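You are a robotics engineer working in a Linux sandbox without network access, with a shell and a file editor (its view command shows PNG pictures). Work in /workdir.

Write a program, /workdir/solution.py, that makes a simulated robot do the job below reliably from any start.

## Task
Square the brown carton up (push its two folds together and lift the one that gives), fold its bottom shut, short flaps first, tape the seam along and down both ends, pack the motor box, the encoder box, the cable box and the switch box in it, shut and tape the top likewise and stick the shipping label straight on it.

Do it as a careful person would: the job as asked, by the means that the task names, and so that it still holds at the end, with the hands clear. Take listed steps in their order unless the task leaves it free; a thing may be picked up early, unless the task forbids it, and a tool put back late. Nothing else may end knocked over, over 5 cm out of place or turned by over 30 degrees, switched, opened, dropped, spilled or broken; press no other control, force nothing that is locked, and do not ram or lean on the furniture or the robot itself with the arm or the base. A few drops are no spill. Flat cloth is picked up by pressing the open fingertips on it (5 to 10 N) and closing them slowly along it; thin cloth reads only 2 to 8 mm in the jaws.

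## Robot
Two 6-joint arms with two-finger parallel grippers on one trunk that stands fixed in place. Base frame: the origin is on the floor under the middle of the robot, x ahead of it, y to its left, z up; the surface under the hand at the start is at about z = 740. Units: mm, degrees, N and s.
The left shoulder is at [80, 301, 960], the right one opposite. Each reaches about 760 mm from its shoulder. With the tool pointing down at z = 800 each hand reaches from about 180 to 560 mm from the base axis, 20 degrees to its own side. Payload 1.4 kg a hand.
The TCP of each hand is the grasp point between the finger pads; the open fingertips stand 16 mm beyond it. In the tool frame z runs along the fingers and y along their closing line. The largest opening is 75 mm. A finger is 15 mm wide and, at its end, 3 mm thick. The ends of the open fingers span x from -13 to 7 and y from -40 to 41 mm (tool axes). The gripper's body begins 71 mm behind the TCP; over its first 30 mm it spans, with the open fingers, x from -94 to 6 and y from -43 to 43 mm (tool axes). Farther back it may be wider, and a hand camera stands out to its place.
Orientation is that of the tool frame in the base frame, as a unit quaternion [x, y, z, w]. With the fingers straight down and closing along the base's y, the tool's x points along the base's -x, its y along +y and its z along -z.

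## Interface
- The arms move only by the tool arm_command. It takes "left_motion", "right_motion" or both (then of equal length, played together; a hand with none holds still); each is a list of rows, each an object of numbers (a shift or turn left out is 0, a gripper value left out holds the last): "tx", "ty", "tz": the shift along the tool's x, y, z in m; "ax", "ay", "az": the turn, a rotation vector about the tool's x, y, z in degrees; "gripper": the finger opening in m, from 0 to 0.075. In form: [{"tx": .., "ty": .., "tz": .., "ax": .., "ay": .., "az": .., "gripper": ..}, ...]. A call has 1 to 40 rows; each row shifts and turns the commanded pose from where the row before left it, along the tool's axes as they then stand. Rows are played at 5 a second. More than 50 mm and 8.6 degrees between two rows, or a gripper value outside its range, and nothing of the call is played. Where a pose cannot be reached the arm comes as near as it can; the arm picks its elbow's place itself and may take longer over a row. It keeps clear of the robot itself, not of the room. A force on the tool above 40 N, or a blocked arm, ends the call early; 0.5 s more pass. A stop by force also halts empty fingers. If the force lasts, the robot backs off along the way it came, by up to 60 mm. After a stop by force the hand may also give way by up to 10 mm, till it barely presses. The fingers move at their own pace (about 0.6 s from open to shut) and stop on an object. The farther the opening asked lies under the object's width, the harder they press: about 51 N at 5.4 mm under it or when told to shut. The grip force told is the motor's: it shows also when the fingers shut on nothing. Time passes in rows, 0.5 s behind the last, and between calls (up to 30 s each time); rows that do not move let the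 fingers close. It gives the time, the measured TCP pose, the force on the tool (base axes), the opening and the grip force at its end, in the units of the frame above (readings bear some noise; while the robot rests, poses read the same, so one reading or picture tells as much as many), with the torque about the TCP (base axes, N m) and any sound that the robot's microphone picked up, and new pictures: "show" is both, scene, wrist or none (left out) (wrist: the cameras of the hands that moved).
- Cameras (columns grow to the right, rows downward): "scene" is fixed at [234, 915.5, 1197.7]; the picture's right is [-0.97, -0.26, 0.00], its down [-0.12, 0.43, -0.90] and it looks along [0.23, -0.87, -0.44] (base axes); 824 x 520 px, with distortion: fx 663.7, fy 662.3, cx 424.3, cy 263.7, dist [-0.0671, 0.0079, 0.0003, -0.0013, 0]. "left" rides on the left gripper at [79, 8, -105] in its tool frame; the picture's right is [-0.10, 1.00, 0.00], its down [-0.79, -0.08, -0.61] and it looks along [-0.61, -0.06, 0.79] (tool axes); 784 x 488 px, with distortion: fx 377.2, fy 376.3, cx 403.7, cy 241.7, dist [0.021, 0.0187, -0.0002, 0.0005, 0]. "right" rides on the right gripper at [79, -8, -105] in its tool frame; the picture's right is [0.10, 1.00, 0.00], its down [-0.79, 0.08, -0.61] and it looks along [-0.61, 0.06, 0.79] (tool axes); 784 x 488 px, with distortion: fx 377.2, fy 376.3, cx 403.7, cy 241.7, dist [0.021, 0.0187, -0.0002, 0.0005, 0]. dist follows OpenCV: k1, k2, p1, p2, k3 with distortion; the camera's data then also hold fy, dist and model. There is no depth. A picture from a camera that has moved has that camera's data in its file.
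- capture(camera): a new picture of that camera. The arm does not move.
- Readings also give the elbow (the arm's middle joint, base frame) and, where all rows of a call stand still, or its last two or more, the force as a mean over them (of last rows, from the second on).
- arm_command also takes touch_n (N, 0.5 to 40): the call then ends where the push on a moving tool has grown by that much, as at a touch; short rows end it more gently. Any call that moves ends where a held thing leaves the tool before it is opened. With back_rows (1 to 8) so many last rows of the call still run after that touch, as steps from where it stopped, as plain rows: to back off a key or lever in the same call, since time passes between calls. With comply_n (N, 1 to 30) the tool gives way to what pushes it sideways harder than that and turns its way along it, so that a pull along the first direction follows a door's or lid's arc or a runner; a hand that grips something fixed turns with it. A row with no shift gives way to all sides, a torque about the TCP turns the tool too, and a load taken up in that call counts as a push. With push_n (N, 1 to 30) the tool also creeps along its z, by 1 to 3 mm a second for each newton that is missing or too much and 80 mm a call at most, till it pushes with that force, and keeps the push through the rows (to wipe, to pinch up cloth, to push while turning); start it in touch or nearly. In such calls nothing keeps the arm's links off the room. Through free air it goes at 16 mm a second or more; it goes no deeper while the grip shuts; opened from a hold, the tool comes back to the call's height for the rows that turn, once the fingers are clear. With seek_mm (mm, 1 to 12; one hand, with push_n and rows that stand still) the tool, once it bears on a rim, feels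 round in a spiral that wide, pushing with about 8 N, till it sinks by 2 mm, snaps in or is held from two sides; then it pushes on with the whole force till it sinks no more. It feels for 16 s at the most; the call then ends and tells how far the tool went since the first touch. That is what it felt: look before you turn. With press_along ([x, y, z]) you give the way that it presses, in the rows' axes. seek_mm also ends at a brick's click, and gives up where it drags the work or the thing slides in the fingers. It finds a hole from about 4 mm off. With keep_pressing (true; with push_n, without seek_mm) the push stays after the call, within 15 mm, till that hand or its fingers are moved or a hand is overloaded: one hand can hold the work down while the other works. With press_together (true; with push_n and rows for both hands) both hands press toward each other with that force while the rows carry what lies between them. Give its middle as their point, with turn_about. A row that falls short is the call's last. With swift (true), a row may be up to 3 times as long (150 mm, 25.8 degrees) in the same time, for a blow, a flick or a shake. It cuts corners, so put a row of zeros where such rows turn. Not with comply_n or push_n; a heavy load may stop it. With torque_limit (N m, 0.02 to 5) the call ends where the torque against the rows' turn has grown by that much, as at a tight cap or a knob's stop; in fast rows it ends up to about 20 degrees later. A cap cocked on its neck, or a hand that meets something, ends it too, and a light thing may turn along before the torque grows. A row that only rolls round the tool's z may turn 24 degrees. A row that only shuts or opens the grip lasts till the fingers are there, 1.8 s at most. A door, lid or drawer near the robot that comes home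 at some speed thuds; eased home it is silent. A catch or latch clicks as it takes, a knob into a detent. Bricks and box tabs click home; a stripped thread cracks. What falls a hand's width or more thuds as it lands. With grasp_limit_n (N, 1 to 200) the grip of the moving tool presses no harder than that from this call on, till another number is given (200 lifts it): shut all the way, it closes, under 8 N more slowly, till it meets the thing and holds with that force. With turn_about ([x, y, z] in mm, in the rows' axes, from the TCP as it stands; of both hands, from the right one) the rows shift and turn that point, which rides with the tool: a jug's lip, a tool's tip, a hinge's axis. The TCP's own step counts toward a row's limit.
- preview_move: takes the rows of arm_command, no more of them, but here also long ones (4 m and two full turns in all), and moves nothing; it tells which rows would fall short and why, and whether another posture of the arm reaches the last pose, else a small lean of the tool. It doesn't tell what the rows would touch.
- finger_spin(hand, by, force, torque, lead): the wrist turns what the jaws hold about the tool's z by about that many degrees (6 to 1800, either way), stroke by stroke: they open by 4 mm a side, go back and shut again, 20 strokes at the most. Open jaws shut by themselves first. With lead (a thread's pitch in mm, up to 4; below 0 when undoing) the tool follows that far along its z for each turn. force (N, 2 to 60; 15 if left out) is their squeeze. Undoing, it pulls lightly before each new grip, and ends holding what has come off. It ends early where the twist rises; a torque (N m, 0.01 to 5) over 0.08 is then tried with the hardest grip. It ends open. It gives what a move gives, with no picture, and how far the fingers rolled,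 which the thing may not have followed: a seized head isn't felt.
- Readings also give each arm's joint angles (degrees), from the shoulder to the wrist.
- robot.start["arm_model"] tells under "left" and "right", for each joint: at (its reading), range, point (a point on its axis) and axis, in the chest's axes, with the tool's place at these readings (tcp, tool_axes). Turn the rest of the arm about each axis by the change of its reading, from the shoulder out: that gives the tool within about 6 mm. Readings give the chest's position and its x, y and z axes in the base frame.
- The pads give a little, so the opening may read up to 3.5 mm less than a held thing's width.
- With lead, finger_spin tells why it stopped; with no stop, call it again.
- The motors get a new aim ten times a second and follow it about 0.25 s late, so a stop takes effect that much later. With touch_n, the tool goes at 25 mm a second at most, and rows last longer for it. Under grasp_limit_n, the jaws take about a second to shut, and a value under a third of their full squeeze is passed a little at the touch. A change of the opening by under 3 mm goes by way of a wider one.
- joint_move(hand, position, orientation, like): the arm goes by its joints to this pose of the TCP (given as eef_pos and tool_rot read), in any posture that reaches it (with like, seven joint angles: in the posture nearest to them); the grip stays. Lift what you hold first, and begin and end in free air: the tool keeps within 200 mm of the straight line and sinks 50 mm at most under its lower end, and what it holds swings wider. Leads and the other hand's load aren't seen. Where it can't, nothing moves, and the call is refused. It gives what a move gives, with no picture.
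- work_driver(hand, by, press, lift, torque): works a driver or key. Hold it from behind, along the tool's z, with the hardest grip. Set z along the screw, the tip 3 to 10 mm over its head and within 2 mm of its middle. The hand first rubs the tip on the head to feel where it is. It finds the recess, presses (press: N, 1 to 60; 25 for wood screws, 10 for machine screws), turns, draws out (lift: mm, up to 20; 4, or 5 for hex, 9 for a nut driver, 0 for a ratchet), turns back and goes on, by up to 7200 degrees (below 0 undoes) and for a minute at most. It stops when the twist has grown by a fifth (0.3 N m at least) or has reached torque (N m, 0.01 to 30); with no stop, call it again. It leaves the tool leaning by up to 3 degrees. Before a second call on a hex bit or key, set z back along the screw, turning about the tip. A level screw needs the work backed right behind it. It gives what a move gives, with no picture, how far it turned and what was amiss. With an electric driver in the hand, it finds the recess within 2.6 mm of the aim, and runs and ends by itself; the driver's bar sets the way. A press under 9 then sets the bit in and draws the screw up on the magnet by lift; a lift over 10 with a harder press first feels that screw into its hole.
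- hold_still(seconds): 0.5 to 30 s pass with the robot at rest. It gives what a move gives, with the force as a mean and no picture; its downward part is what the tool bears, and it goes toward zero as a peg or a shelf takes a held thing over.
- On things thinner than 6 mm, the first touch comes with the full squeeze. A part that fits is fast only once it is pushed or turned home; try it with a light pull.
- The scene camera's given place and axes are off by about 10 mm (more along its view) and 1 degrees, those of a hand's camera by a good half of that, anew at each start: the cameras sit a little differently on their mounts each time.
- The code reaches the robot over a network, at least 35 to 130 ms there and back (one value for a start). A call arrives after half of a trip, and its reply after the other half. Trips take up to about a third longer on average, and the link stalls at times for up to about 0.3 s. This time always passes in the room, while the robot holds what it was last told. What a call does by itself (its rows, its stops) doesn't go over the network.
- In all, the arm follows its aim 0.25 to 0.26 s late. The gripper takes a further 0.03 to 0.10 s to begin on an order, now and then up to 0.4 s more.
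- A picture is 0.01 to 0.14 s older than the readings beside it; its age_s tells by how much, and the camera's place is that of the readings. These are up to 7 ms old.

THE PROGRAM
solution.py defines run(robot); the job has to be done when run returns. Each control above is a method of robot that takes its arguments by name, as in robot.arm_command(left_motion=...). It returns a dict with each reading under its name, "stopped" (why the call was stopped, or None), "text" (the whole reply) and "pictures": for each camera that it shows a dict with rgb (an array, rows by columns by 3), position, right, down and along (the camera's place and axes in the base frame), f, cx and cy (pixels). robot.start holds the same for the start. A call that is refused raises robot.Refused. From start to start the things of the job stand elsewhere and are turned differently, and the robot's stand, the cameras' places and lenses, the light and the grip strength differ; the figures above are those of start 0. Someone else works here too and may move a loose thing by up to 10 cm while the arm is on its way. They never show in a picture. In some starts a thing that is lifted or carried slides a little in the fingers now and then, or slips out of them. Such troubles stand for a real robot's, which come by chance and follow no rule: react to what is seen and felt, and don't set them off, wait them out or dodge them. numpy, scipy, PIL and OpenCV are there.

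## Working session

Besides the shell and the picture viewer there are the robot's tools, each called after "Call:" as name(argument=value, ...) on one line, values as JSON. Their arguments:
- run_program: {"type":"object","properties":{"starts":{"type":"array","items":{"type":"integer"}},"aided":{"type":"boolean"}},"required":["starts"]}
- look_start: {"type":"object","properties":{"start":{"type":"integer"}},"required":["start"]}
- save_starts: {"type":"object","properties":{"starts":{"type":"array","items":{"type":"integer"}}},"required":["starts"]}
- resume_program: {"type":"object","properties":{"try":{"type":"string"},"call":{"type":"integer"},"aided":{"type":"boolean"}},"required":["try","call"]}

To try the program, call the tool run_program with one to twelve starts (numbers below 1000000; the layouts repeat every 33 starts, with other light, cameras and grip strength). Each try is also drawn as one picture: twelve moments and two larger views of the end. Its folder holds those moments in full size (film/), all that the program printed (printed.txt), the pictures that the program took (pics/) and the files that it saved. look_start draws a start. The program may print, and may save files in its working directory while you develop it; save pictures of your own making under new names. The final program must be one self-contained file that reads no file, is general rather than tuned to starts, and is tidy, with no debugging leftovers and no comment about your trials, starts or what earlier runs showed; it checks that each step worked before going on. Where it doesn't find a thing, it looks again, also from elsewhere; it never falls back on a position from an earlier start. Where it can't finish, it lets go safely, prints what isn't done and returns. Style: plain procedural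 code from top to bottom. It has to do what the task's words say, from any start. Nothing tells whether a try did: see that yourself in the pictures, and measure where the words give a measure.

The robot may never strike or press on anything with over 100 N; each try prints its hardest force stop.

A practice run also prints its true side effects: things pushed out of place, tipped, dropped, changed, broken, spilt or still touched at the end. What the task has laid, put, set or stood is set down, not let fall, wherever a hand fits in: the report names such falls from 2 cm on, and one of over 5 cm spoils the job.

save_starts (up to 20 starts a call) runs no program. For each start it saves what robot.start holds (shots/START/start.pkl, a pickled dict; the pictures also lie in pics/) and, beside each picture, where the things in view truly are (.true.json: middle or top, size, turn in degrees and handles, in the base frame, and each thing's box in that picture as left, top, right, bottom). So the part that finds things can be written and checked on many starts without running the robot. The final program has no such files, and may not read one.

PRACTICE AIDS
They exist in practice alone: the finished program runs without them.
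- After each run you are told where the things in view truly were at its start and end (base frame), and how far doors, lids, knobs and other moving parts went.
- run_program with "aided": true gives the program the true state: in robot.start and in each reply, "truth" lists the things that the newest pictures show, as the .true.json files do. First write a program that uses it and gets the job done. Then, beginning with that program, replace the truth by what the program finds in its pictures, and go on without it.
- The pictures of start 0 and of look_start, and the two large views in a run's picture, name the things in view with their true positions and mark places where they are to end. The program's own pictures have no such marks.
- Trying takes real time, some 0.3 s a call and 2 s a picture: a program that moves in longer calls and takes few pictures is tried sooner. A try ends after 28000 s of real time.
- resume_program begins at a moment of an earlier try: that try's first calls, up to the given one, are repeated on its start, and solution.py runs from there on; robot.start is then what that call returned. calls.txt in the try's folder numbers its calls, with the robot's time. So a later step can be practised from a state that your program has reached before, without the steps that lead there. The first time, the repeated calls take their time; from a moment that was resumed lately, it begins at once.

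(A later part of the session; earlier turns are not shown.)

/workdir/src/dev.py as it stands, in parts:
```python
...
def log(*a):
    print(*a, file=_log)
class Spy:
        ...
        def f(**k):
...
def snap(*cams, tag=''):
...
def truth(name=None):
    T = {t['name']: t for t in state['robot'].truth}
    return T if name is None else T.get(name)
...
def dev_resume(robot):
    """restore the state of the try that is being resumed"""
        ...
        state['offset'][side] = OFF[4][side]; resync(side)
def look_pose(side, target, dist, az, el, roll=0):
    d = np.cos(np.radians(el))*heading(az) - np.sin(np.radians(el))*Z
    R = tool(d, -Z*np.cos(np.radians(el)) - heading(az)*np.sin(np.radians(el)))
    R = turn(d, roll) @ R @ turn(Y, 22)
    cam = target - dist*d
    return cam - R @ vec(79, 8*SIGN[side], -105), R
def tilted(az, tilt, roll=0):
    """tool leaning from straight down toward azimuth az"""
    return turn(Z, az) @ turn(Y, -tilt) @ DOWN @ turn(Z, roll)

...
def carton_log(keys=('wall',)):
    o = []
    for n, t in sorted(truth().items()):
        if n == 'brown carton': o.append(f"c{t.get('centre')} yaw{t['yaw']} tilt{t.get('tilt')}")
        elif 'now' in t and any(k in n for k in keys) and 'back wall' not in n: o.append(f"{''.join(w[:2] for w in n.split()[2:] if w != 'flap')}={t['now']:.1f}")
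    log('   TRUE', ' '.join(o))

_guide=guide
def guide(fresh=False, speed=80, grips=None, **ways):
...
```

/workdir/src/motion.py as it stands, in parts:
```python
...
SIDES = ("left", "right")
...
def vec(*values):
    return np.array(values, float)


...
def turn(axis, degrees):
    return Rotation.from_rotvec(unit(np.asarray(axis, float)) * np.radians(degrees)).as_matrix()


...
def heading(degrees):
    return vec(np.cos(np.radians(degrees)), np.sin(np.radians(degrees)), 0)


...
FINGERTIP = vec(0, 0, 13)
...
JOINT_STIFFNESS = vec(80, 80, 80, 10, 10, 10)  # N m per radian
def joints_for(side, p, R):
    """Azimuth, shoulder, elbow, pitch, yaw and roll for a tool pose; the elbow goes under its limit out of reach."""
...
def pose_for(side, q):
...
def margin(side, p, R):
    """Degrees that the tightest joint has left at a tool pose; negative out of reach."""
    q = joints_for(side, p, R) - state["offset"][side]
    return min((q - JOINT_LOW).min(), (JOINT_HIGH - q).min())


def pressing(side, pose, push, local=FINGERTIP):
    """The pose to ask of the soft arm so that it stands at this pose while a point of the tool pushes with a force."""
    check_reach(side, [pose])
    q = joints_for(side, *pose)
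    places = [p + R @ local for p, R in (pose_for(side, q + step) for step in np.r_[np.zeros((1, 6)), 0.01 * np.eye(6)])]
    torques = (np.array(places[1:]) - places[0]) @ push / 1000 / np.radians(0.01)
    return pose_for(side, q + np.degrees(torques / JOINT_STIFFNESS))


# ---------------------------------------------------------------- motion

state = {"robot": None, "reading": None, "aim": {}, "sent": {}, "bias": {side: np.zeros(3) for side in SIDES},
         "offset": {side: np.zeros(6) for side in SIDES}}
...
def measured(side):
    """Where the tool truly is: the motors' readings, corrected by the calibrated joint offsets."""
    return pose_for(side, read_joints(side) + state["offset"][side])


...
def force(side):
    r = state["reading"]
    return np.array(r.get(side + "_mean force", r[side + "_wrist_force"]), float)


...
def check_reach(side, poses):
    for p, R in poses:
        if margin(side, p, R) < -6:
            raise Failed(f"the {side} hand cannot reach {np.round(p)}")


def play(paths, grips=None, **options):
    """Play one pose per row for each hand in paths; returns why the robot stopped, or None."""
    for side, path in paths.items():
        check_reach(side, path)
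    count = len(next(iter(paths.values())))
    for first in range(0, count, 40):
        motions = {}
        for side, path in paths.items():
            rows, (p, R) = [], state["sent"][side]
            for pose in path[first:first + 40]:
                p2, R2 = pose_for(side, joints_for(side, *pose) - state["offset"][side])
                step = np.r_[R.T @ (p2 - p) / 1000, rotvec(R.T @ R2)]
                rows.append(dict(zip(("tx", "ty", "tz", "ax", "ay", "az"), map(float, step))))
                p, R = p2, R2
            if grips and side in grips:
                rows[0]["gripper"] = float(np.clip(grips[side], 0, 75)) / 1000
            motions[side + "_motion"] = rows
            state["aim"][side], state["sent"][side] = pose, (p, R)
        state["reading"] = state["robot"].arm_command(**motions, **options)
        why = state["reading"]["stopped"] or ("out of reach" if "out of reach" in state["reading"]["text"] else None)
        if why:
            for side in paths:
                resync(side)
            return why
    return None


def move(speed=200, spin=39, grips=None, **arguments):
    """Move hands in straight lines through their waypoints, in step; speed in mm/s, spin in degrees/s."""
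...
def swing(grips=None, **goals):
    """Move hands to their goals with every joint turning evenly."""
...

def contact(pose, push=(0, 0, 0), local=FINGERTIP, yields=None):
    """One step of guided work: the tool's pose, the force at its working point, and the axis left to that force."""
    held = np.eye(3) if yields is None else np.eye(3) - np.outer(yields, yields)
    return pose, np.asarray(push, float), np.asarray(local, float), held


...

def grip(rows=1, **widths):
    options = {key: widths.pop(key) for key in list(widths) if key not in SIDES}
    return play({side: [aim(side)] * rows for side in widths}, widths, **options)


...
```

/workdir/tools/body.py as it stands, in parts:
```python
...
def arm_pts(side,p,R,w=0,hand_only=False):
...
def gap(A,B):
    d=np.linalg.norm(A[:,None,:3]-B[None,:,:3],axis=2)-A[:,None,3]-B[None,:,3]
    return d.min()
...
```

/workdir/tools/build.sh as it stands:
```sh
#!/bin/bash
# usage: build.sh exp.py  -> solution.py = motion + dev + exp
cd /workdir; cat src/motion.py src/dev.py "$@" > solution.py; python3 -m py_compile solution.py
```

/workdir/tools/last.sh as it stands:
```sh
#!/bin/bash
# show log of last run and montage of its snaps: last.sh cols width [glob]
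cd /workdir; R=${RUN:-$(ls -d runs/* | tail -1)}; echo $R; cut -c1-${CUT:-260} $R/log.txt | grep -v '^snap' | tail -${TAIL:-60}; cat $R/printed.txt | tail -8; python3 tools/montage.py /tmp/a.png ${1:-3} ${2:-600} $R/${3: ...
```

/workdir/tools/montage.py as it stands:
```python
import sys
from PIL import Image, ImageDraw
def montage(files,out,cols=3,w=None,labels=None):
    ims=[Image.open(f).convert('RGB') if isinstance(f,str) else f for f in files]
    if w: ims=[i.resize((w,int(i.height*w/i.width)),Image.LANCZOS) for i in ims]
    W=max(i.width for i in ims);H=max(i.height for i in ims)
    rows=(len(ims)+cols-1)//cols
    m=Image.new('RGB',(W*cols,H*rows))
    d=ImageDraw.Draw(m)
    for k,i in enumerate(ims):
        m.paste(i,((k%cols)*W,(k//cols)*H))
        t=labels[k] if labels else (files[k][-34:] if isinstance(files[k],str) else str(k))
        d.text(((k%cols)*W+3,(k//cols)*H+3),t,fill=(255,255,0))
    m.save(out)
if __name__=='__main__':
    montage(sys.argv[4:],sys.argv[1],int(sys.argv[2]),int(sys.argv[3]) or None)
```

View /tmp/a.png

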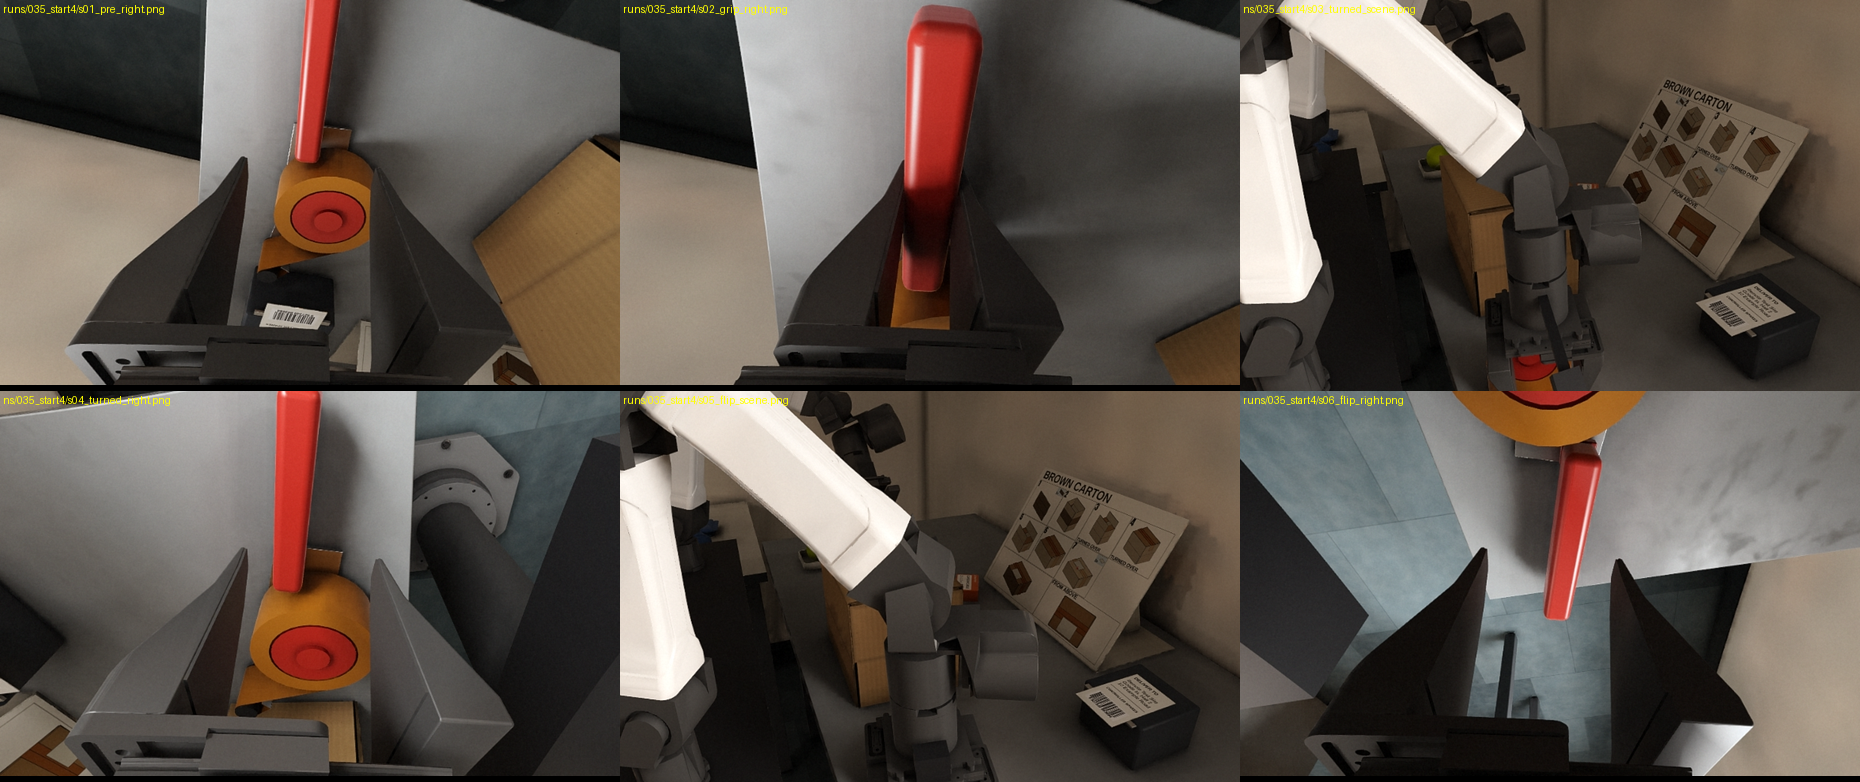

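```bash
cd /workdir; cat >> src/dev.py <<'E'
def gun_log():
    for n,t in truth().items():
        if 'tape' in n: log('   TRUE',{k:v for k,v in t.items() if k not in('box','size')})
E
cat > exp/gun.py <<'E'
A0,DN,TAU=45,-9,0
def gun_pose(roller,psi,phi,tau=None):
    t=heading(psi); f=np.radians(phi); a=-np.cos(f)*Z-np.sin(f)*t; b=np.sin(f)*Z-np.cos(f)*t
    G=np.column_stack([a,b,np.cross(a,b)])
    return roller+G@vec(A0-235,33.5,DN), G@turn(Y,-(TAU if tau is None else tau))@np.diag([1.,-1,-1])
E
python3 - <<'E'
exec(open('/workdir/tools/body.py').read()); exec(open('/workdir/exp/gun.py').read())
state['offset']['right']=vec(-1.0,0.6,0.2,-2.2,2.9,-2.1)
c=vec(384,-2,930); t=heading(88)
for tau in (0,10,-10):
  print(tau)
  for s,z,phi in ((-170,-60,0),(-136,-60,0),(-136,0,5),(-124,12,10),(-60,12,20),(60,12,25),(124,12,25),(124,12,40),(136,0,45),(136,-50,50),(136,-50,25)):
    P=gun_pose(c+s*t+z*Z,88,phi,tau); print(s,z,phi,P[0],joints_for('right',*P),round(margin('right',*P)))
E
```

```text
0
-170 -60 0 [ 385.9 -205.7 1060. ] [ 32.1 -33.6 154.9 -31.3 -34.1  -0. ] 20
-136 -60 0 [ 387.1 -171.7 1060. ] [ 39.8 -26.9 151.9 -35.  -41.8  -0. ] 23
-136 0 5 [ 387.7 -155.  1122.2] [ 43.7 -27.3 137.5 -20.3 -45.7  -5. ] 38
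-124 12 10 [ 388.7 -126.2 1134.9] [ 49.  -21.5 131.5 -20.  -51.  -10. ] 34
-60 12 20 [ 392.1  -28.8 1132. ] [ 60.3  -1.1 116.4 -25.3 -62.3 -20. ] 23
60 12 25 [ 396.8  107.6 1128.4] [ 68.4  27.   82.9 -19.9 -70.4 -25. ] 15
124 12 25 [ 399.1  171.5 1128.4] [ 70.7  42.9  57.5 -10.4 -72.7 -25. ] 12
124 12 40 [ 400.7  218.  1109.1] [ 72.4  69.4  11.9   6.9 -74.4 -40. ] -4
136 0 45 [ 401.6  244.2 1088. ] [ 73.1  72.8  -3.    3.5 -75.1 -45. ] -19
136 -50 50 [ 402.1  257.5 1027.8] [ 73.5  79.7  -3.   -3.5 -75.5 -50. ] -19
136 -50 25 [ 399.5  183.5 1066.4] [ 71.1  47.   64.5 -21.5 -73.1 -25. ] 12
10
-170 -60 0 [ 385.9 -205.7 1060. ] [ 30.4 -33.4 144.7  -9.5 -31.9   6.3] 31
-136 -60 0 [ 387.1 -171.7 1060. ] [ 38.  -27.8 141.8 -11.  -39.3   8.3] 33
-136 0 5 [ 387.7 -155.  1122.2] [ 42.4 -24.9 125.8   3.1 -44.4   4.8] 41
-124 12 10 [ 388.7 -126.2 1134.9] [ 47.9 -18.7 118.8   5.5 -50.6   2.1] 34
-60 12 20 [ 392.1  -28.8 1132. ] [ 59.6   1.8 101.3   8.3 -63.4  -1. ] 22
60 12 25 [ 396.8  107.6 1128.4] [ 67.7  34.3  57.5  28.3 -71.6   3.4] 13
124 12 25 [ 399.1  171.5 1128.4] [ 70.1  59.   -0.8  51.2 -73.6   7.6] -17
124 12 40 [ 400.7  218.  1109.1] [ 71.9  64.3 -37.8  50.6 -77.7  -2.4] -54
136 0 45 [ 401.6  244.2 1088. ] [ 72.7  67.6 -54.9  49.5 -79.2  -5.1] -71
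136 -50 50 [ 402.1  257.5 1027.8] [ 73.1  74.  -51.1  44.  -80.4  -9. ] -67
136 -50 25 [ 399.5  183.5 1066.4] [ 70.4  65.5  13.3  45.4 -74.    8.3] -3
-10
-170 -60 0 [ 385.9 -205.7 1060. ] [ 33.  -27.1 163.5 -58.5 -34.4  -6.9] 12
-136 -60 0 [ 387.1 -171.7 1060. ] [ 40.8 -19.4 160.2 -64.3 -42.   -9.1] 15
-136 0 5 [ 387.7 -155.  1122.2] [ 44.2 -25.3 147.5 -46.3 -44.5 -15. ] 28
-124 12 10 [ 388.7 -126.2 1134.9] [ 49.2 -20.1 141.8 -46.7 -48.4 -21.4] 33
-60 12 20 [ 392.1  -28.8 1132. ] [ 60.3   0.7 126.6 -55.1 -57.6 -35.4] 28
60 12 25 [ 396.8  107.6 1128.4] [ 68.4  27.8  94.3 -53.6 -64.6 -45. ] 20
124 12 25 [ 399.1  171.5 1128.4] [ 70.8  41.8  72.2 -47.6 -66.8 -47.2] 18
124 12 40 [ 400.7  218.  1109.1] [ 72.3  55.7  51.1 -36.4 -66.7 -58.6] 18
136 0 45 [ 401.6  244.2 1088. ] [ 73.1  67.4  33.3 -28.9 -66.9 -62.3] 17
136 -50 50 [ 402.1  257.5 1027.8] [ 73.4  76.3  29.  -31.7 -66.9 -65.7] 13
136 -50 25 [ 399.5  183.5 1066.4] [ 71.2  48.7  74.7 -57.4 -67.2 -47.6] 18
```

```bash
cd /workdir; sed -i 's/^A0,DN,TAU=45,-9,0/A0,DN,TAU=45,-9,-10/' exp/gun.py; cat > exp/e22.py <<'E'
def run(robot):
    dev_resume(robot); rb=state['robot']
    h=vec(310,-418,769); a=heading(74); G=np.column_stack([a,np.cross(Z,a),Z]); R=G@turn(Y,-TAU)@np.diag([1.,-1,-1])
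    p=h+G@vec(A0,0,DN)
    move(right=[(p+60*Z,R),(p-2*Z,R)],speed=100)
    grip(right=0)
    snap('right',tag='grip'); gun_log()
    move(right=(p+120*Z,R),speed=100); rb.hold_still(seconds=1); log(state['reading']['text'])
    snap('right','scene',tag='lift'); gun_log()
    c=vec(384,-2,930); t=heading(88)
    move(right=(p+vec(40,0,230),R),speed=100)
    swing(right=gun_pose(c-190*t-40*Z,88,0))
    rb.hold_still(seconds=1); log(state['reading']['text'])
    snap('right','scene','left',tag='pre'); gun_log()
E
tools/build.sh exp/gun.py exp/e22.py
```

```text
(no output)
```

Call:
resume_program(try="035_start4", call=94, aided=true)

```text
start 4: the program ran to its end; ended at 128 s after 13 calls; force stops 0; side effects: spares carton back bottom is still touched; spares carton front bottom is still touched; tape gun is still touched; picture: runs/036_start4/film.png
truly, at the start (base frame, mm): brown carton middle [430.0, 105.0, 742.0], turned -90.0 degrees; motor box middle [492.0, 329.0, 760.0], turned -51.0 degrees; brown carton inside top [385.0, 105.0, 828.0], turned -90.0 degrees; encoder box middle [512.0, 459.0, 757.0], turned -89.0 degrees; cable box middle [634.0, 184.0, 754.0], turned -118.0 degrees; switch box middle [625.0, 440.0, 755.0], turned 146.0 degrees; shipping label middle [625.0, -335.0, 815.0], turned -90.0 degrees; tennis ball middle [360.0, 500.0, 777.0], turned -90.0 degrees; brown carton back bottom flap middle [336.0, -65.0, 752.0], turned to 0.0 degrees (shut 90.0, open 0.0); brown carton right bottom flap middle [340.0, -100.0, 745.0], turned to -0.0 degrees (shut 90.0, open 0.0); white dish middle [360.0, 500.0, 751.0], turned -90.0 degrees; brown carton back wall middle [430.0, -65.0, 752.0], turned to 178.0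 degrees (shut 90.0, open 0.0); brown carton front bottom flap middle [336.0, 105.0, 742.0], turned to 0.0 degrees (shut 90.0, open 0.0); brown carton right wall middle [430.0, -100.0, 745.0], turned to 2.0 degrees (shut 90.0, open 0.0); blue shorts middle [26.0, 643.0, 766.0], its own corners (two of the hem, then the upper outer ends) [[76.0, 628.0, 741.0], [-6.0, 598.0, 741.0], [-17.0, 655.0, 761.0], [-9.0, 674.0, 741.0]], the middle of its top edge [-56.0, 623.0, 759.0], 28% lying open; brown carton left bottom flap middle [340.0, 140.0, 749.0], turned to 0.0 degrees (shut 90.0, open 0.0)
truly, at the end (base frame, mm): brown carton middle [298.0, 4.0, 876.0], turned -92.0 degrees; brown carton inside top [385.0, 1.0, 921.0], turned -92.0 degrees; cable box middle [634.0, 184.0, 754.0], turned -118.0 degrees; shipping label middle [625.0, -335.0, 815.0], turned -90.0 degrees; brown carton left bottom flap middle [386.0, 76.0, 922.0], turned to 91.5 degrees (shut 90.0, open 0.0); brown carton front bottom flap middle [342.0, 2.0, 927.0], turned to 90.3 degrees (shut 90.0, open 0.0); red tape gun middle [363.0, -249.0, 1003.0], turned -135.0 degrees; brown carton back bottom flap middle [429.0, -7.0, 927.0], turned to 90.3 degrees (shut 90.0, open 0.0); brown carton left wall middle [389.0, 120.0, 876.0], turned to 87.8 degrees (shut 90.0, open 0.0); brown carton back wall middle [472.0, -8.0, 876.0], turned to 92.2 degrees (shut 90.0, open 0.0); brown carton right bottom flap middle [384.0, -81.0, 921.0], turned to 92.4 degrees (shut 90.0, open 0.0); brown carton front top flap middle [298.0, 4.0, 783.0], turned to -0.1 degrees (shut 90.0, open 0.0); brown carton right wall middle [381.0, -124.0, 876.0], turned to 87.8 degrees (shut 90.0, open 0.0); brown carton back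 top flap middle [470.0, -8.0, 783.0], turned to 3.0 degrees (shut 90.0, open 0.0); brown carton right top flap middle [381.0, -124.0, 786.0], turned to -0.0 degrees (shut 90.0, open 0.0); label feeder middle [651.0, -335.0, 777.0], turned -90.0 degrees
truly, parts that move: brown carton back bottom flap turns from 90 (shut) to 0 (open) degrees: 0 at the start, 0 to 90.3 on the way, 90.3 at the end; brown carton right bottom flap turns from 90 (shut) to 0 (open) degrees: -0 at the start, -0 to 92.4 on the way, 92.4 at the end; brown carton back wall turns from 90 (shut) to 0 (open) degrees: 178 at the start, 92.2 to 178 on the way, 92.2 at the end; brown carton front bottom flap turns from 90 (shut) to 0 (open) degrees: 0 at the start, 0 to 90.3 on the way, 90.3 at the end; brown carton right wall turns from 90 (shut) to 0 (open) degrees: 2 at the start, 2 to 87.8 on the way, 87.8 at the end; brown carton left bottom flap turns from 90 (shut) to 0 (open) degrees: 0 at the start, 0 to 91.5 on the way, 91.5 at the end; brown carton left wall turns from 90 (shut) to 0 (open) degrees: 87.7 at the start, 87.7 to 87.8 on the way, 87.8 at the end; brown carton left top flap turns from 90 (shut) to 0 (open) degrees: -0 at the start, -0 to -0 on the way, -0 at the end
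```

```bash
cd /workdir; CUT=300 tools/last.sh 3 620 | grep -v '^left\|^chest'
```

```text
runs/036_start4
resumed /workdir/runs/035_start4/states.pkl 94
#95 t=114.7 rt=3  R[ 323.8 -375.9  759. ] e[ 1.3 -1.1  1. ] F[-1.9  1.2  1.1] w59.8 
#96 t=115.8 rt=5  R[ 324.7 -376.   759.2] e[ 2.3 -1.3  1.2] F[-0.1 -1.   3.4] w22.0 
   TRUE {'name': 'red tape gun', 'centre': [318.0, -323.0, 769.0], 'yaw': 74.0, 'tilt': 0, 'foot_top_z': [740.0, 799.0], 'handles': [[308.0, -417.0, 769.0]]}
#98 t=117.9 rt=12  R[ 317.6 -377.6  871. ] e[-4.8 -2.9 -9. ] F[-1.2 -0.2 -5.6] w21.8 
#99 t=119.4 rt=14 {'seconds': 1} L[380.6  60.4 938.7] e[ 39.9 -42.4  67.7] F[-0.5  1.  20. ] w43.7 R[ 317.6 -378.1  870.6] e[-4.8 -3.4 -9.4] F[ 0.   0.2 -5.6] w21.8 
time: 119.4
right_eef_pos: [311.2, -380.2, 874.1]
right_tool_rot: [0.797, 0.591, -0.106, 0.06]
right_wrist_force: [0.0, 0.2, -5.6]
right_mean force: [-0.09, -0.26, -4.86]
right_moment: [-0.27, 0.0, 0.05]
right_gripper_width: 21.8
right_grasp_force: 56.9
right_joint angles: [-18.3, 4.4, 0.0, 123.6, 53.4, 103.9, 88.8]
right_elbow: [98.0, -313.0, 1223.0]
   TRUE {'name': 'red tape gun', 'centre': [308.0, -324.0, 877.0], 'yaw': 74.0, 'tilt': 3, 'foot_top_z': [840.0, 914.0], 'handles': [[299.0, -419.0, 882.0]]}
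#102 t=121.4 rt=22  R[ 358.9 -381.7  983.2] e[-3.5 -6.9 -6.8] F[-2.5  1.  -4.7] w21.8 
#103 t=126.2 rt=32  R[ 383.3 -228.7 1048.8] e[ -1.9  -3.  -31.2] F[ 0.7 -0.2 -4. ] w21.8 
#104 t=127.7 rt=35 {'seconds': 1} L[380.6  60.4 938.7] e[ 39.9 -42.4  67.7] F[-1.1  0.  20.5] w43.7 R[ 383.4 -228.3 1048.3] e[ -1.8  -2.7 -31.7] F[ 0.8 -0.5 -3.3] w21.8 
time: 127.7
right_eef_pos: [380.5, -230.2, 1044.7]
right_tool_rot: [0.016, 0.687, -0.029, 0.726]
right_wrist_force: [0.8, -0.5, -3.3]
right_mean force: [1.01, -0.1, -3.67]
right_moment: [0.09, 0.0, 0.02]
right_gripper_width: 21.8
right_grasp_force: 56.9
right_joint angles: [28.0, -35.2, 0.0, 162.7, -41.2, 121.5, -2.9]
right_elbow: [-57.1, -361.8, 1176.0]
   TRUE {'name': 'red tape gun', 'centre': [363.0, -249.0, 1003.0], 'yaw': -135.0, 'tilt': 87, 'foot_top_z': [846.0, 1161.0], 'handles': [[369.0, -227.0, 1095.0]]}
```

View /tmp/a.png

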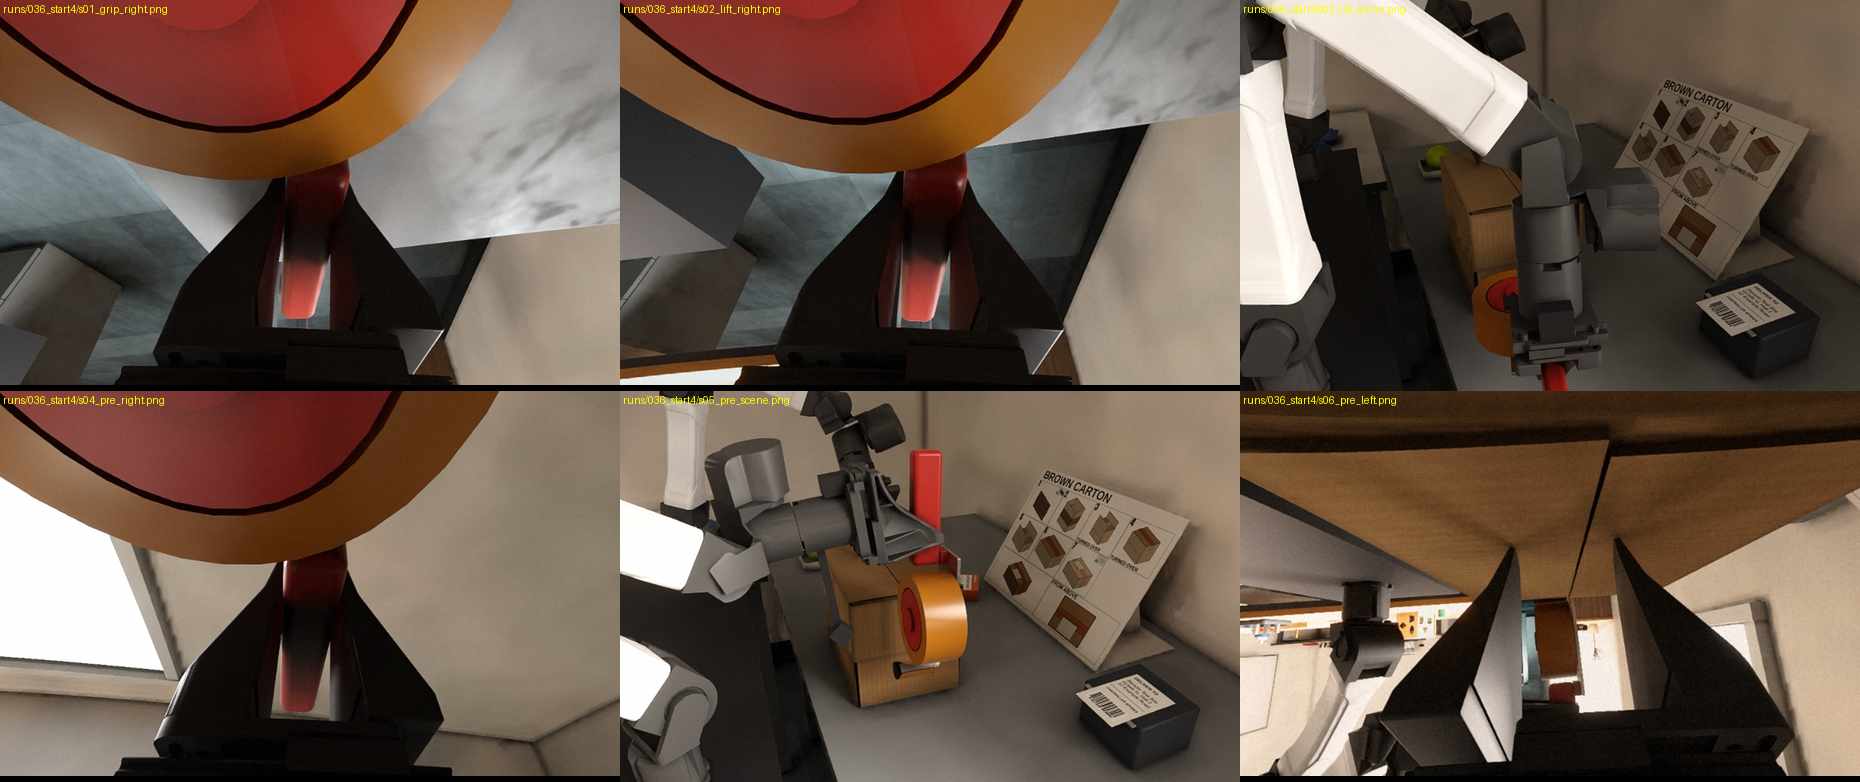

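```bash
cd /workdir; python3 - <<'E'
import cv2,numpy as np
a=cv2.imread('runs/036_start4/s05_pre_scene.png')[200:420,290:510]
b=cv2.imread('runs/036_start4/s06_pre_left.png')[220:440,310:530]
c=cv2.imread('runs/034_start4/s09_held_scene.png')[400:520,440:660]
c=cv2.copyMakeBorder(c,0,100,0,0,0)
o=np.hstack([cv2.resize(x,None,fx=2.8,fy=2.8,interpolation=cv2.INTER_CUBIC) for x in (a,b,c)])
o=(255*(o/255)**0.7).astype(np.uint8)
cv2.imwrite('/tmp/a.png',o)
E
```

```text
(no output)
```

View /tmp/a.png

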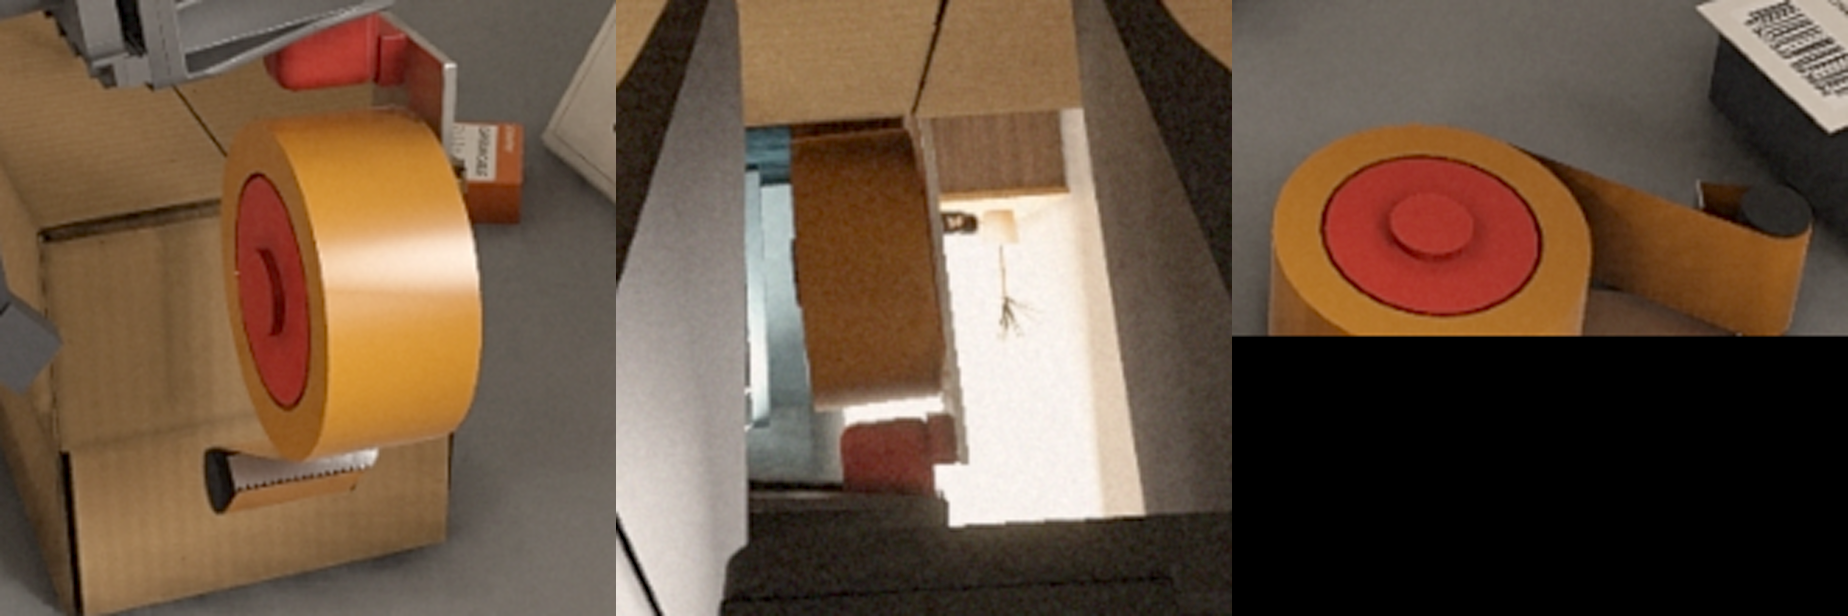

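```bash
cd /workdir; python3 - <<'E'
import re
s=open('src/motion.py').read()
a=s.index('def pressing('); b=s.index('# ---------------------------------------------------------------- motion')
s=s[:a]+'''def give(side, q, push, local):
    """How far the joints give, in degrees, when a point of the tool pushes with a force."""
    places = [p + R @ local for p, R in (pose_for(side, q + step) for step in np.r_[np.zeros((1, 6)), 0.01 * np.eye(6)])]
    torques = (np.array(places[1:]) - places[0]) @ push / 1000 / np.radians(0.01)
    return np.degrees(torques / JOINT_STIFFNESS)


def pressing(side, pose, push, local=FINGERTIP):
    """The pose to ask of the soft arm so that it stands at this pose while a point of the tool pushes with a force."""
    check_reach(side, [pose])
    q = joints_for(side, *pose)
    return pose_for(side, q + give(side, q, push, local))


'''+s[b:]
s=s.replace('''"bias": {side: np.zeros(3) for side in SIDES},''','''"load": {side: None for side in SIDES},''')
s=s.replace('''                p2, R2 = pose_for(side, joints_for(side, *pose) - state["offset"][side])
''','''                q = joints_for(side, *pose)
                if state["load"][side]:
                    q = q + give(side, q, *state["load"][side])
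                p2, R2 = pose_for(side, q - state["offset"][side])
''')
a=s.index('def contact('); b=s.index('def grip(')
s=s[:a]+s[b:]
open('src/motion.py','w').write(s)
d=open('src/dev.py').read()
a=d.index('_guide=guide'); b=d.index('def gun_log')
open('src/dev.py','w').write(d[:a]+d[b:])
E
cat >> exp/gun.py <<'E'
def gun_local(point):
    """a point of the gun (a,b,n from the handle's middle) in the tool frame"""
    return (turn(Y,-TAU)@np.diag([1.,-1,-1])).T@(vec(*point)-vec(A0,0,DN))
ROLLER=gun_local((235,-33.5,0))
def roller_now():
    p,R=measured('right'); return p+R@ROLLER
E
cat > exp/e23.py <<'E'
def run(robot):
    dev_resume(robot); rb=state['robot']
    state['load']={'left':None,'right':(4.2*Z,gun_local((110,5,-3)))}
    c=vec(385,-2,930); t=heading(88)
    def P(s,z,phi,f=(0,0)): return pressing('right',gun_pose(c+s*t+z*Z,88,phi),f[0]*t+f[1]*Z,ROLLER)
    def go(tag,*w,**k):
        move(right=[P(*x) for x in w],speed=60,**k); log('   roller',roller_now()-c,'F',force('right'))
        snap('scene',tag=tag); gun_log(); carton_log(('bottom flap',))
    go('pre',(-160,-65,0)); snap('left',tag='pre')
    go('touch',(-136,-65,0,(5,0)))
    go('up1',(-136,-30,0,(5,2)))
    go('up2',(-136,0,3,(5,3)))
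    go('edge',(-132.5,8.5,5,(4,-2)),(-124,12,8,(3,-6)),(-100,12,12,(3,-8)))
    go('top',(-30,12,20,(3,-8))); snap('left',tag='top')
E
tools/build.sh exp/gun.py exp/e23.py
```

```text
(no output)
```

Call:
resume_program(try="036_start4", call=104, aided=true)

```text
start 4: the program ran to its end; ended at 139 s after 14 calls; force stops 0; side effects: spares carton back bottom is still touched; spares carton front bottom is still touched; tape gun is still touched; picture: runs/037_start4/film.png
truly, at the start (base frame, mm): brown carton middle [430.0, 105.0, 742.0], turned -90.0 degrees; motor box middle [492.0, 329.0, 760.0], turned -51.0 degrees; brown carton inside top [385.0, 105.0, 828.0], turned -90.0 degrees; encoder box middle [512.0, 459.0, 757.0], turned -89.0 degrees; cable box middle [634.0, 184.0, 754.0], turned -118.0 degrees; switch box middle [625.0, 440.0, 755.0], turned 146.0 degrees; shipping label middle [625.0, -335.0, 815.0], turned -90.0 degrees; tennis ball middle [360.0, 500.0, 777.0], turned -90.0 degrees; brown carton back bottom flap middle [336.0, -65.0, 752.0], turned to 0.0 degrees (shut 90.0, open 0.0); brown carton right bottom flap middle [340.0, -100.0, 745.0], turned to -0.0 degrees (shut 90.0, open 0.0); white dish middle [360.0, 500.0, 751.0], turned -90.0 degrees; brown carton back wall middle [430.0, -65.0, 752.0], turned to 178.0 degrees (shut 90.0, open 0.0); brown carton front bottom flap middle [336.0, 105.0, 742.0], turned to 0.0 degrees (shut 90.0, open 0.0); brown carton right wall middle [430.0, -100.0, 745.0], turned to 2.0 degrees (shut 90.0, open 0.0); blue shorts middle [26.0, 643.0, 766.0], its own corners (two of the hem, then the upper outer ends) [[76.0, 628.0, 741.0], [-6.0, 598.0, 741.0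], [-17.0, 655.0, 761.0], [-9.0, 674.0, 741.0]], the middle of its top edge [-56.0, 623.0, 759.0], 28% lying open; brown carton left bottom flap middle [340.0, 140.0, 749.0], turned to 0.0 degrees (shut 90.0, open 0.0)
truly, at the end (base frame, mm): brown carton middle [299.0, 4.0, 876.0], turned -92.0 degrees; brown carton inside top [386.0, 1.0, 921.0], turned -92.0 degrees; cable box middle [634.0, 184.0, 754.0], turned -118.0 degrees; switch box middle [625.0, 440.0, 755.0], turned 146.0 degrees; shipping label middle [625.0, -335.0, 815.0], turned -90.0 degrees; brown carton left bottom flap middle [386.0, 76.0, 922.0], turned to 91.5 degrees (shut 90.0, open 0.0); brown carton front bottom flap middle [342.0, 2.0, 927.0], turned to 90.3 degrees (shut 90.0, open 0.0); red tape gun middle [374.0, -27.0, 1091.0], turned -76.0 degrees; brown carton back bottom flap middle [429.0, -7.0, 927.0], turned to 90.3 degrees (shut 90.0, open 0.0); brown carton left wall middle [389.0, 120.0, 876.0], turned to 87.8 degrees (shut 90.0, open 0.0); brown carton back wall middle [472.0, -8.0, 876.0], turned to 92.2 degrees (shut 90.0, open 0.0); brown carton right bottom flap middle [385.0, -81.0, 921.0], turned to 92.4 degrees (shut 90.0, open 0.0); brown carton front top flap middle [299.0, 4.0, 783.0], turned to -0.3 degrees (shut 90.0, open 0.0); brown carton right wall middle [382.0, -124.0, 876.0], turned to 87.8 degrees (shut 90.0, open 0.0); brown carton back top flap middle [470.0, -8.0, 783.0], turned to 3.1 degrees (shut 90.0, open 0.0); brown carton right top flap middle [381.0, -124.0, 786.0], turned to -0.0 degrees (shut 90.0, open 0.0)
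truly, parts that move: brown carton back bottom flap turns from 90 (shut) to 0 (open) degrees: 0 at the start, 0 to 90.3 on the way, 90.3 at the end; brown carton right bottom flap turns from 90 (shut) to 0 (open) degrees: -0 at the start, -0 to 92.4 on the way, 92.4 at the end; brown carton back wall turns from 90 (shut) to 0 (open) degrees: 178 at the start, 92.2 to 178 on the way, 92.2 at the end; brown carton front bottom flap turns from 90 (shut) to 0 (open) degrees: 0 at the start, 0 to 90.3 on the way, 90.3 at the end; brown carton right wall turns from 90 (shut) to 0 (open) degrees: 2 at the start, 2 to 87.8 on the way, 87.8 at the end; brown carton left bottom flap turns from 90 (shut) to 0 (open) degrees: 0 at the start, 0 to 91.5 on the way, 91.5 at the end; brown carton left wall turns from 90 (shut) to 0 (open) degrees: 87.8 at the start, 87.8 to 87.8 on the way, 87.8 at the end; brown carton front top flap turns from 90 (shut) to 0 (open) degrees: 0 at the start, -0.3 to 0 on the way, -0.3 at the end
```

```bash
cd /workdir; CUT=300 tools/last.sh 3 620 | grep -v '^left\|^chest'
```

```text
runs/037_start4
resumed /workdir/runs/036_start4/states.pkl 104
#105 t=129.1 rt=3  R[ 385.9 -198.  1057.3] e[-1.3 -2.3  2.3] F[-1.  -1.6 -4.2] w21.8 
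   roller [  -4.6 -159.6  -62.3] F [-1.  -1.6 -4.2]
   TRUE {'name': 'red tape gun', 'centre': [371.0, -216.0, 1010.0], 'yaw': 6.0, 'tilt': 93, 'foot_top_z': [854.0, 1165.0], 'handles': [[366.0, -199.0, 1103.0]]}
   TRUE c[299.0, 4.0, 876.0] yaw-92.0 tilt90 babo=90.3 frbo=90.3 lebo=91.5 ribo=92.4
#108 t=130.8 rt=10  R[ 385.  -173.6 1059.8] e[ -0.9 -24.  -17.4] F[-1.8 -7.4 -5.8] w21.8 
   roller [  -3.8 -128.2  -58.4] F [-1.8 -7.4 -5.8]
   TRUE {'name': 'red tape gun', 'centre': [371.0, -192.0, 1012.0], 'yaw': 21.0, 'tilt': 94, 'foot_top_z': [855.0, 1168.0], 'handles': [[365.0, -177.0, 1105.0]]}
   TRUE c[299.0, 4.0, 876.0] yaw-92.0 tilt90 babo=90.3 frbo=90.3 lebo=91.5 ribo=92.4
#110 t=132.5 rt=15  R[ 385.8 -175.1 1103.7] e[  1.8 -24.8 -24.1] F[-0.2 -7.2 -7.6] w21.8 heard: rip
   roller [   3.8 -129.   -14.3] F [-0.2 -7.2 -7.6]
   TRUE {'name': 'red tape gun', 'centre': [372.0, -193.0, 1056.0], 'yaw': 15.0, 'tilt': 96, 'foot_top_z': [898.0, 1213.0], 'handles': [[364.0, -178.0, 1149.0]]}
   TRUE c[299.0, 4.0, 876.0] yaw-92.0 tilt90 babo=90.3 frbo=90.3 lebo=91.5 ribo=92.4
#112 t=134.0 rt=20  R[ 379.4 -148.1 1166.2] e[-3.1 -6.7  0. ] F[-0.7 -1.4 -4.1] w21.8 heard: rip
   roller [ 10.5 -79.6  55.6] F [-0.7 -1.4 -4.1]
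   TRUE {'name': 'red tape gun', 'centre': [371.0, -158.0, 1117.0], 'yaw': 41.0, 'tilt': 101, 'foot_top_z': [953.0, 1281.0], 'handles': [[353.0, -156.0, 1210.0]]}
   TRUE c[299.0, 4.0, 876.0] yaw-92.0 tilt90 babo=90.3 frbo=90.3 lebo=91.5 ribo=92.4
#114 t=136.6 rt=27  R[ 388.   -90.4 1132. ] e[-1.2 -4.5 34.6] F[ 0.1 -2.2  1.7] w21.8 heard: rip
   roller [ -3.8 -82.5   9.1] F [ 0.1 -2.2  1.7]
   TRUE {'name': 'red tape gun', 'centre': [372.0, -118.0, 1088.0], 'yaw': -69.0, 'tilt': 93, 'foot_top_z': [926.0, 1251.0], 'handles': [[367.0, -87.0, 1178.0]]}
   TRUE c[299.0, 4.0, 876.0] yaw-92.0 tilt90 babo=90.3 frbo=90.3 lebo=91.5 ribo=92.4
#116 t=139.1 rt=35  R[ 389.2    6.9 1132.2] e[-2.8 -4.8 30.6] F[-0.6 -2.8  0.8] w21.8 heard: rip, rip
   roller [-0.5 -7.3  9.8] F [-0.6 -2.8  0.8]
   TRUE {'name': 'red tape gun', 'centre': [374.0, -27.0, 1091.0], 'yaw': -76.0, 'tilt': 94, 'foot_top_z': [925.0, 1257.0], 'handles': [[368.0, 14.0, 1176.0]]}
   TRUE c[299.0, 4.0, 876.0] yaw-92.0 tilt90 babo=90.3 frbo=90.3 lebo=91.5 ribo=92.4
```

View /tmp/a.png

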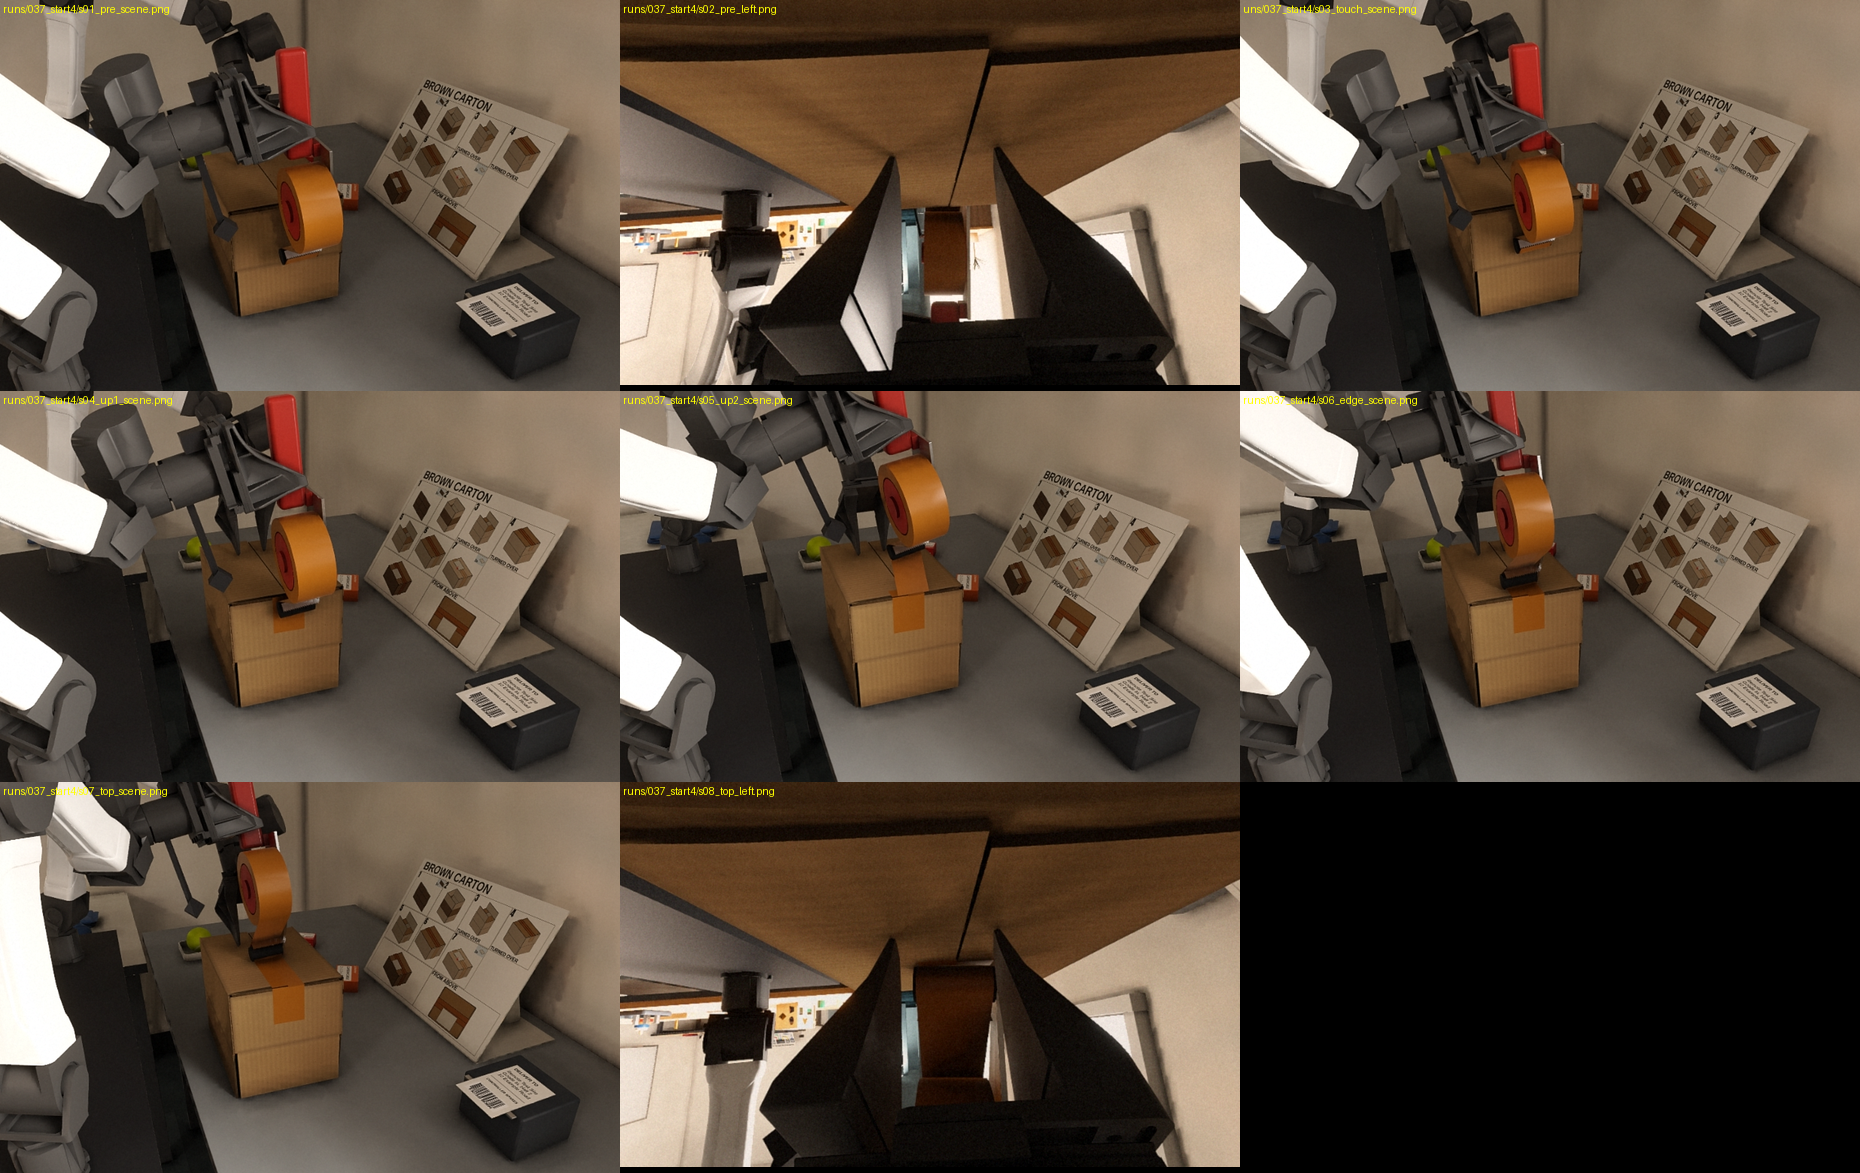

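```bash
cd /workdir; cat > exp/e24.py <<'E'
def run(robot):
    dev_resume(robot); rb=state['robot']
    c=vec(386,-2,930); t=heading(88)
    def P(s,z,phi,f=(0,0)): return pressing('right',gun_pose(c+s*t+z*Z,88,phi),f[0]*t+f[1]*Z,ROLLER)
    def go(tag,*w,cams=('scene',),**k):
        move(right=[P(*x) for x in w],speed=60,**k); log('   roller',roller_now()-c,'F',force('right'))
        snap(*cams,tag=tag); gun_log(); carton_log(('bottom flap',))
    p,R=measured('left'); move(left=[(p+vec(0,5,10),R),(p+vec(0,120,60),R)],speed=100)
    swing(left=look_pose('left',c+130*t-20*Z,300,-125,15))
    snap('scene','left',tag='left'); carton_log(('bottom flap',))
    go('top',(100,12,35,(1,-7)),cams=('left',))
    go('edge',(118,12,42,(1,-4)),(128,10,46,(0,-2)),(134,2,50,(-1,-1)),cams=('left',))
    go('down',(134,-30,52,(-1,-1)),cams=('left',))
    go('down',(134,-62,52,(-1,-1)),cams=('left','scene'))
    go('tilt',(138,-64,35,(-1,-1)),cams=('left',))
    go('tilt',(144,-64,22,(-1,-1)),cams=('left','scene'))
E
python3 - <<'E'
exec(open('/workdir/tools/body.py').read()); exec(open('/workdir/exp/gun.py').read())
s=open('/workdir/src/dev.py').read(); exec(s[s.index('def look_pose'):s.index('def tilted')])
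c=vec(386,-2,930); t=heading(88)
for d,az,el in ((300,-125,15),(300,-100,15),(300,-70,15),(250,-60,20),(300,-60,10),(300,-50,20)):
    L=look_pose('left',c+130*t-20*Z,d,az,el); A=arm_pts('left',*L,44)
    print(d,az,el,L[0],round(margin('left',*L)),[round(gap(A,arm_pts('right',*gun_pose(c+s*t+z*Z,88,f),22))) for s,z,f in ((100,12,35),(134,2,50),(134,-62,52))])
E
```

```text
300 -125 15 [474.8 262.2 987.5] -53 [57, -26, -36]
300 -100 15 [410.2 285.3 987.5] -18 [63, 2, 1]
300 -70 15 [328.9 274.  987.5] 21 [27, -28, -26]
250 -60 20 [331.6 214.  984. ] 46 [-14, -48, -13]
300 -60 10 [301.3 266.4 973.4] 31 [37, -29, -29]
300 -50 20 [ 287.3  238.5 1001.1] 39 [-16, -45, -29]
```

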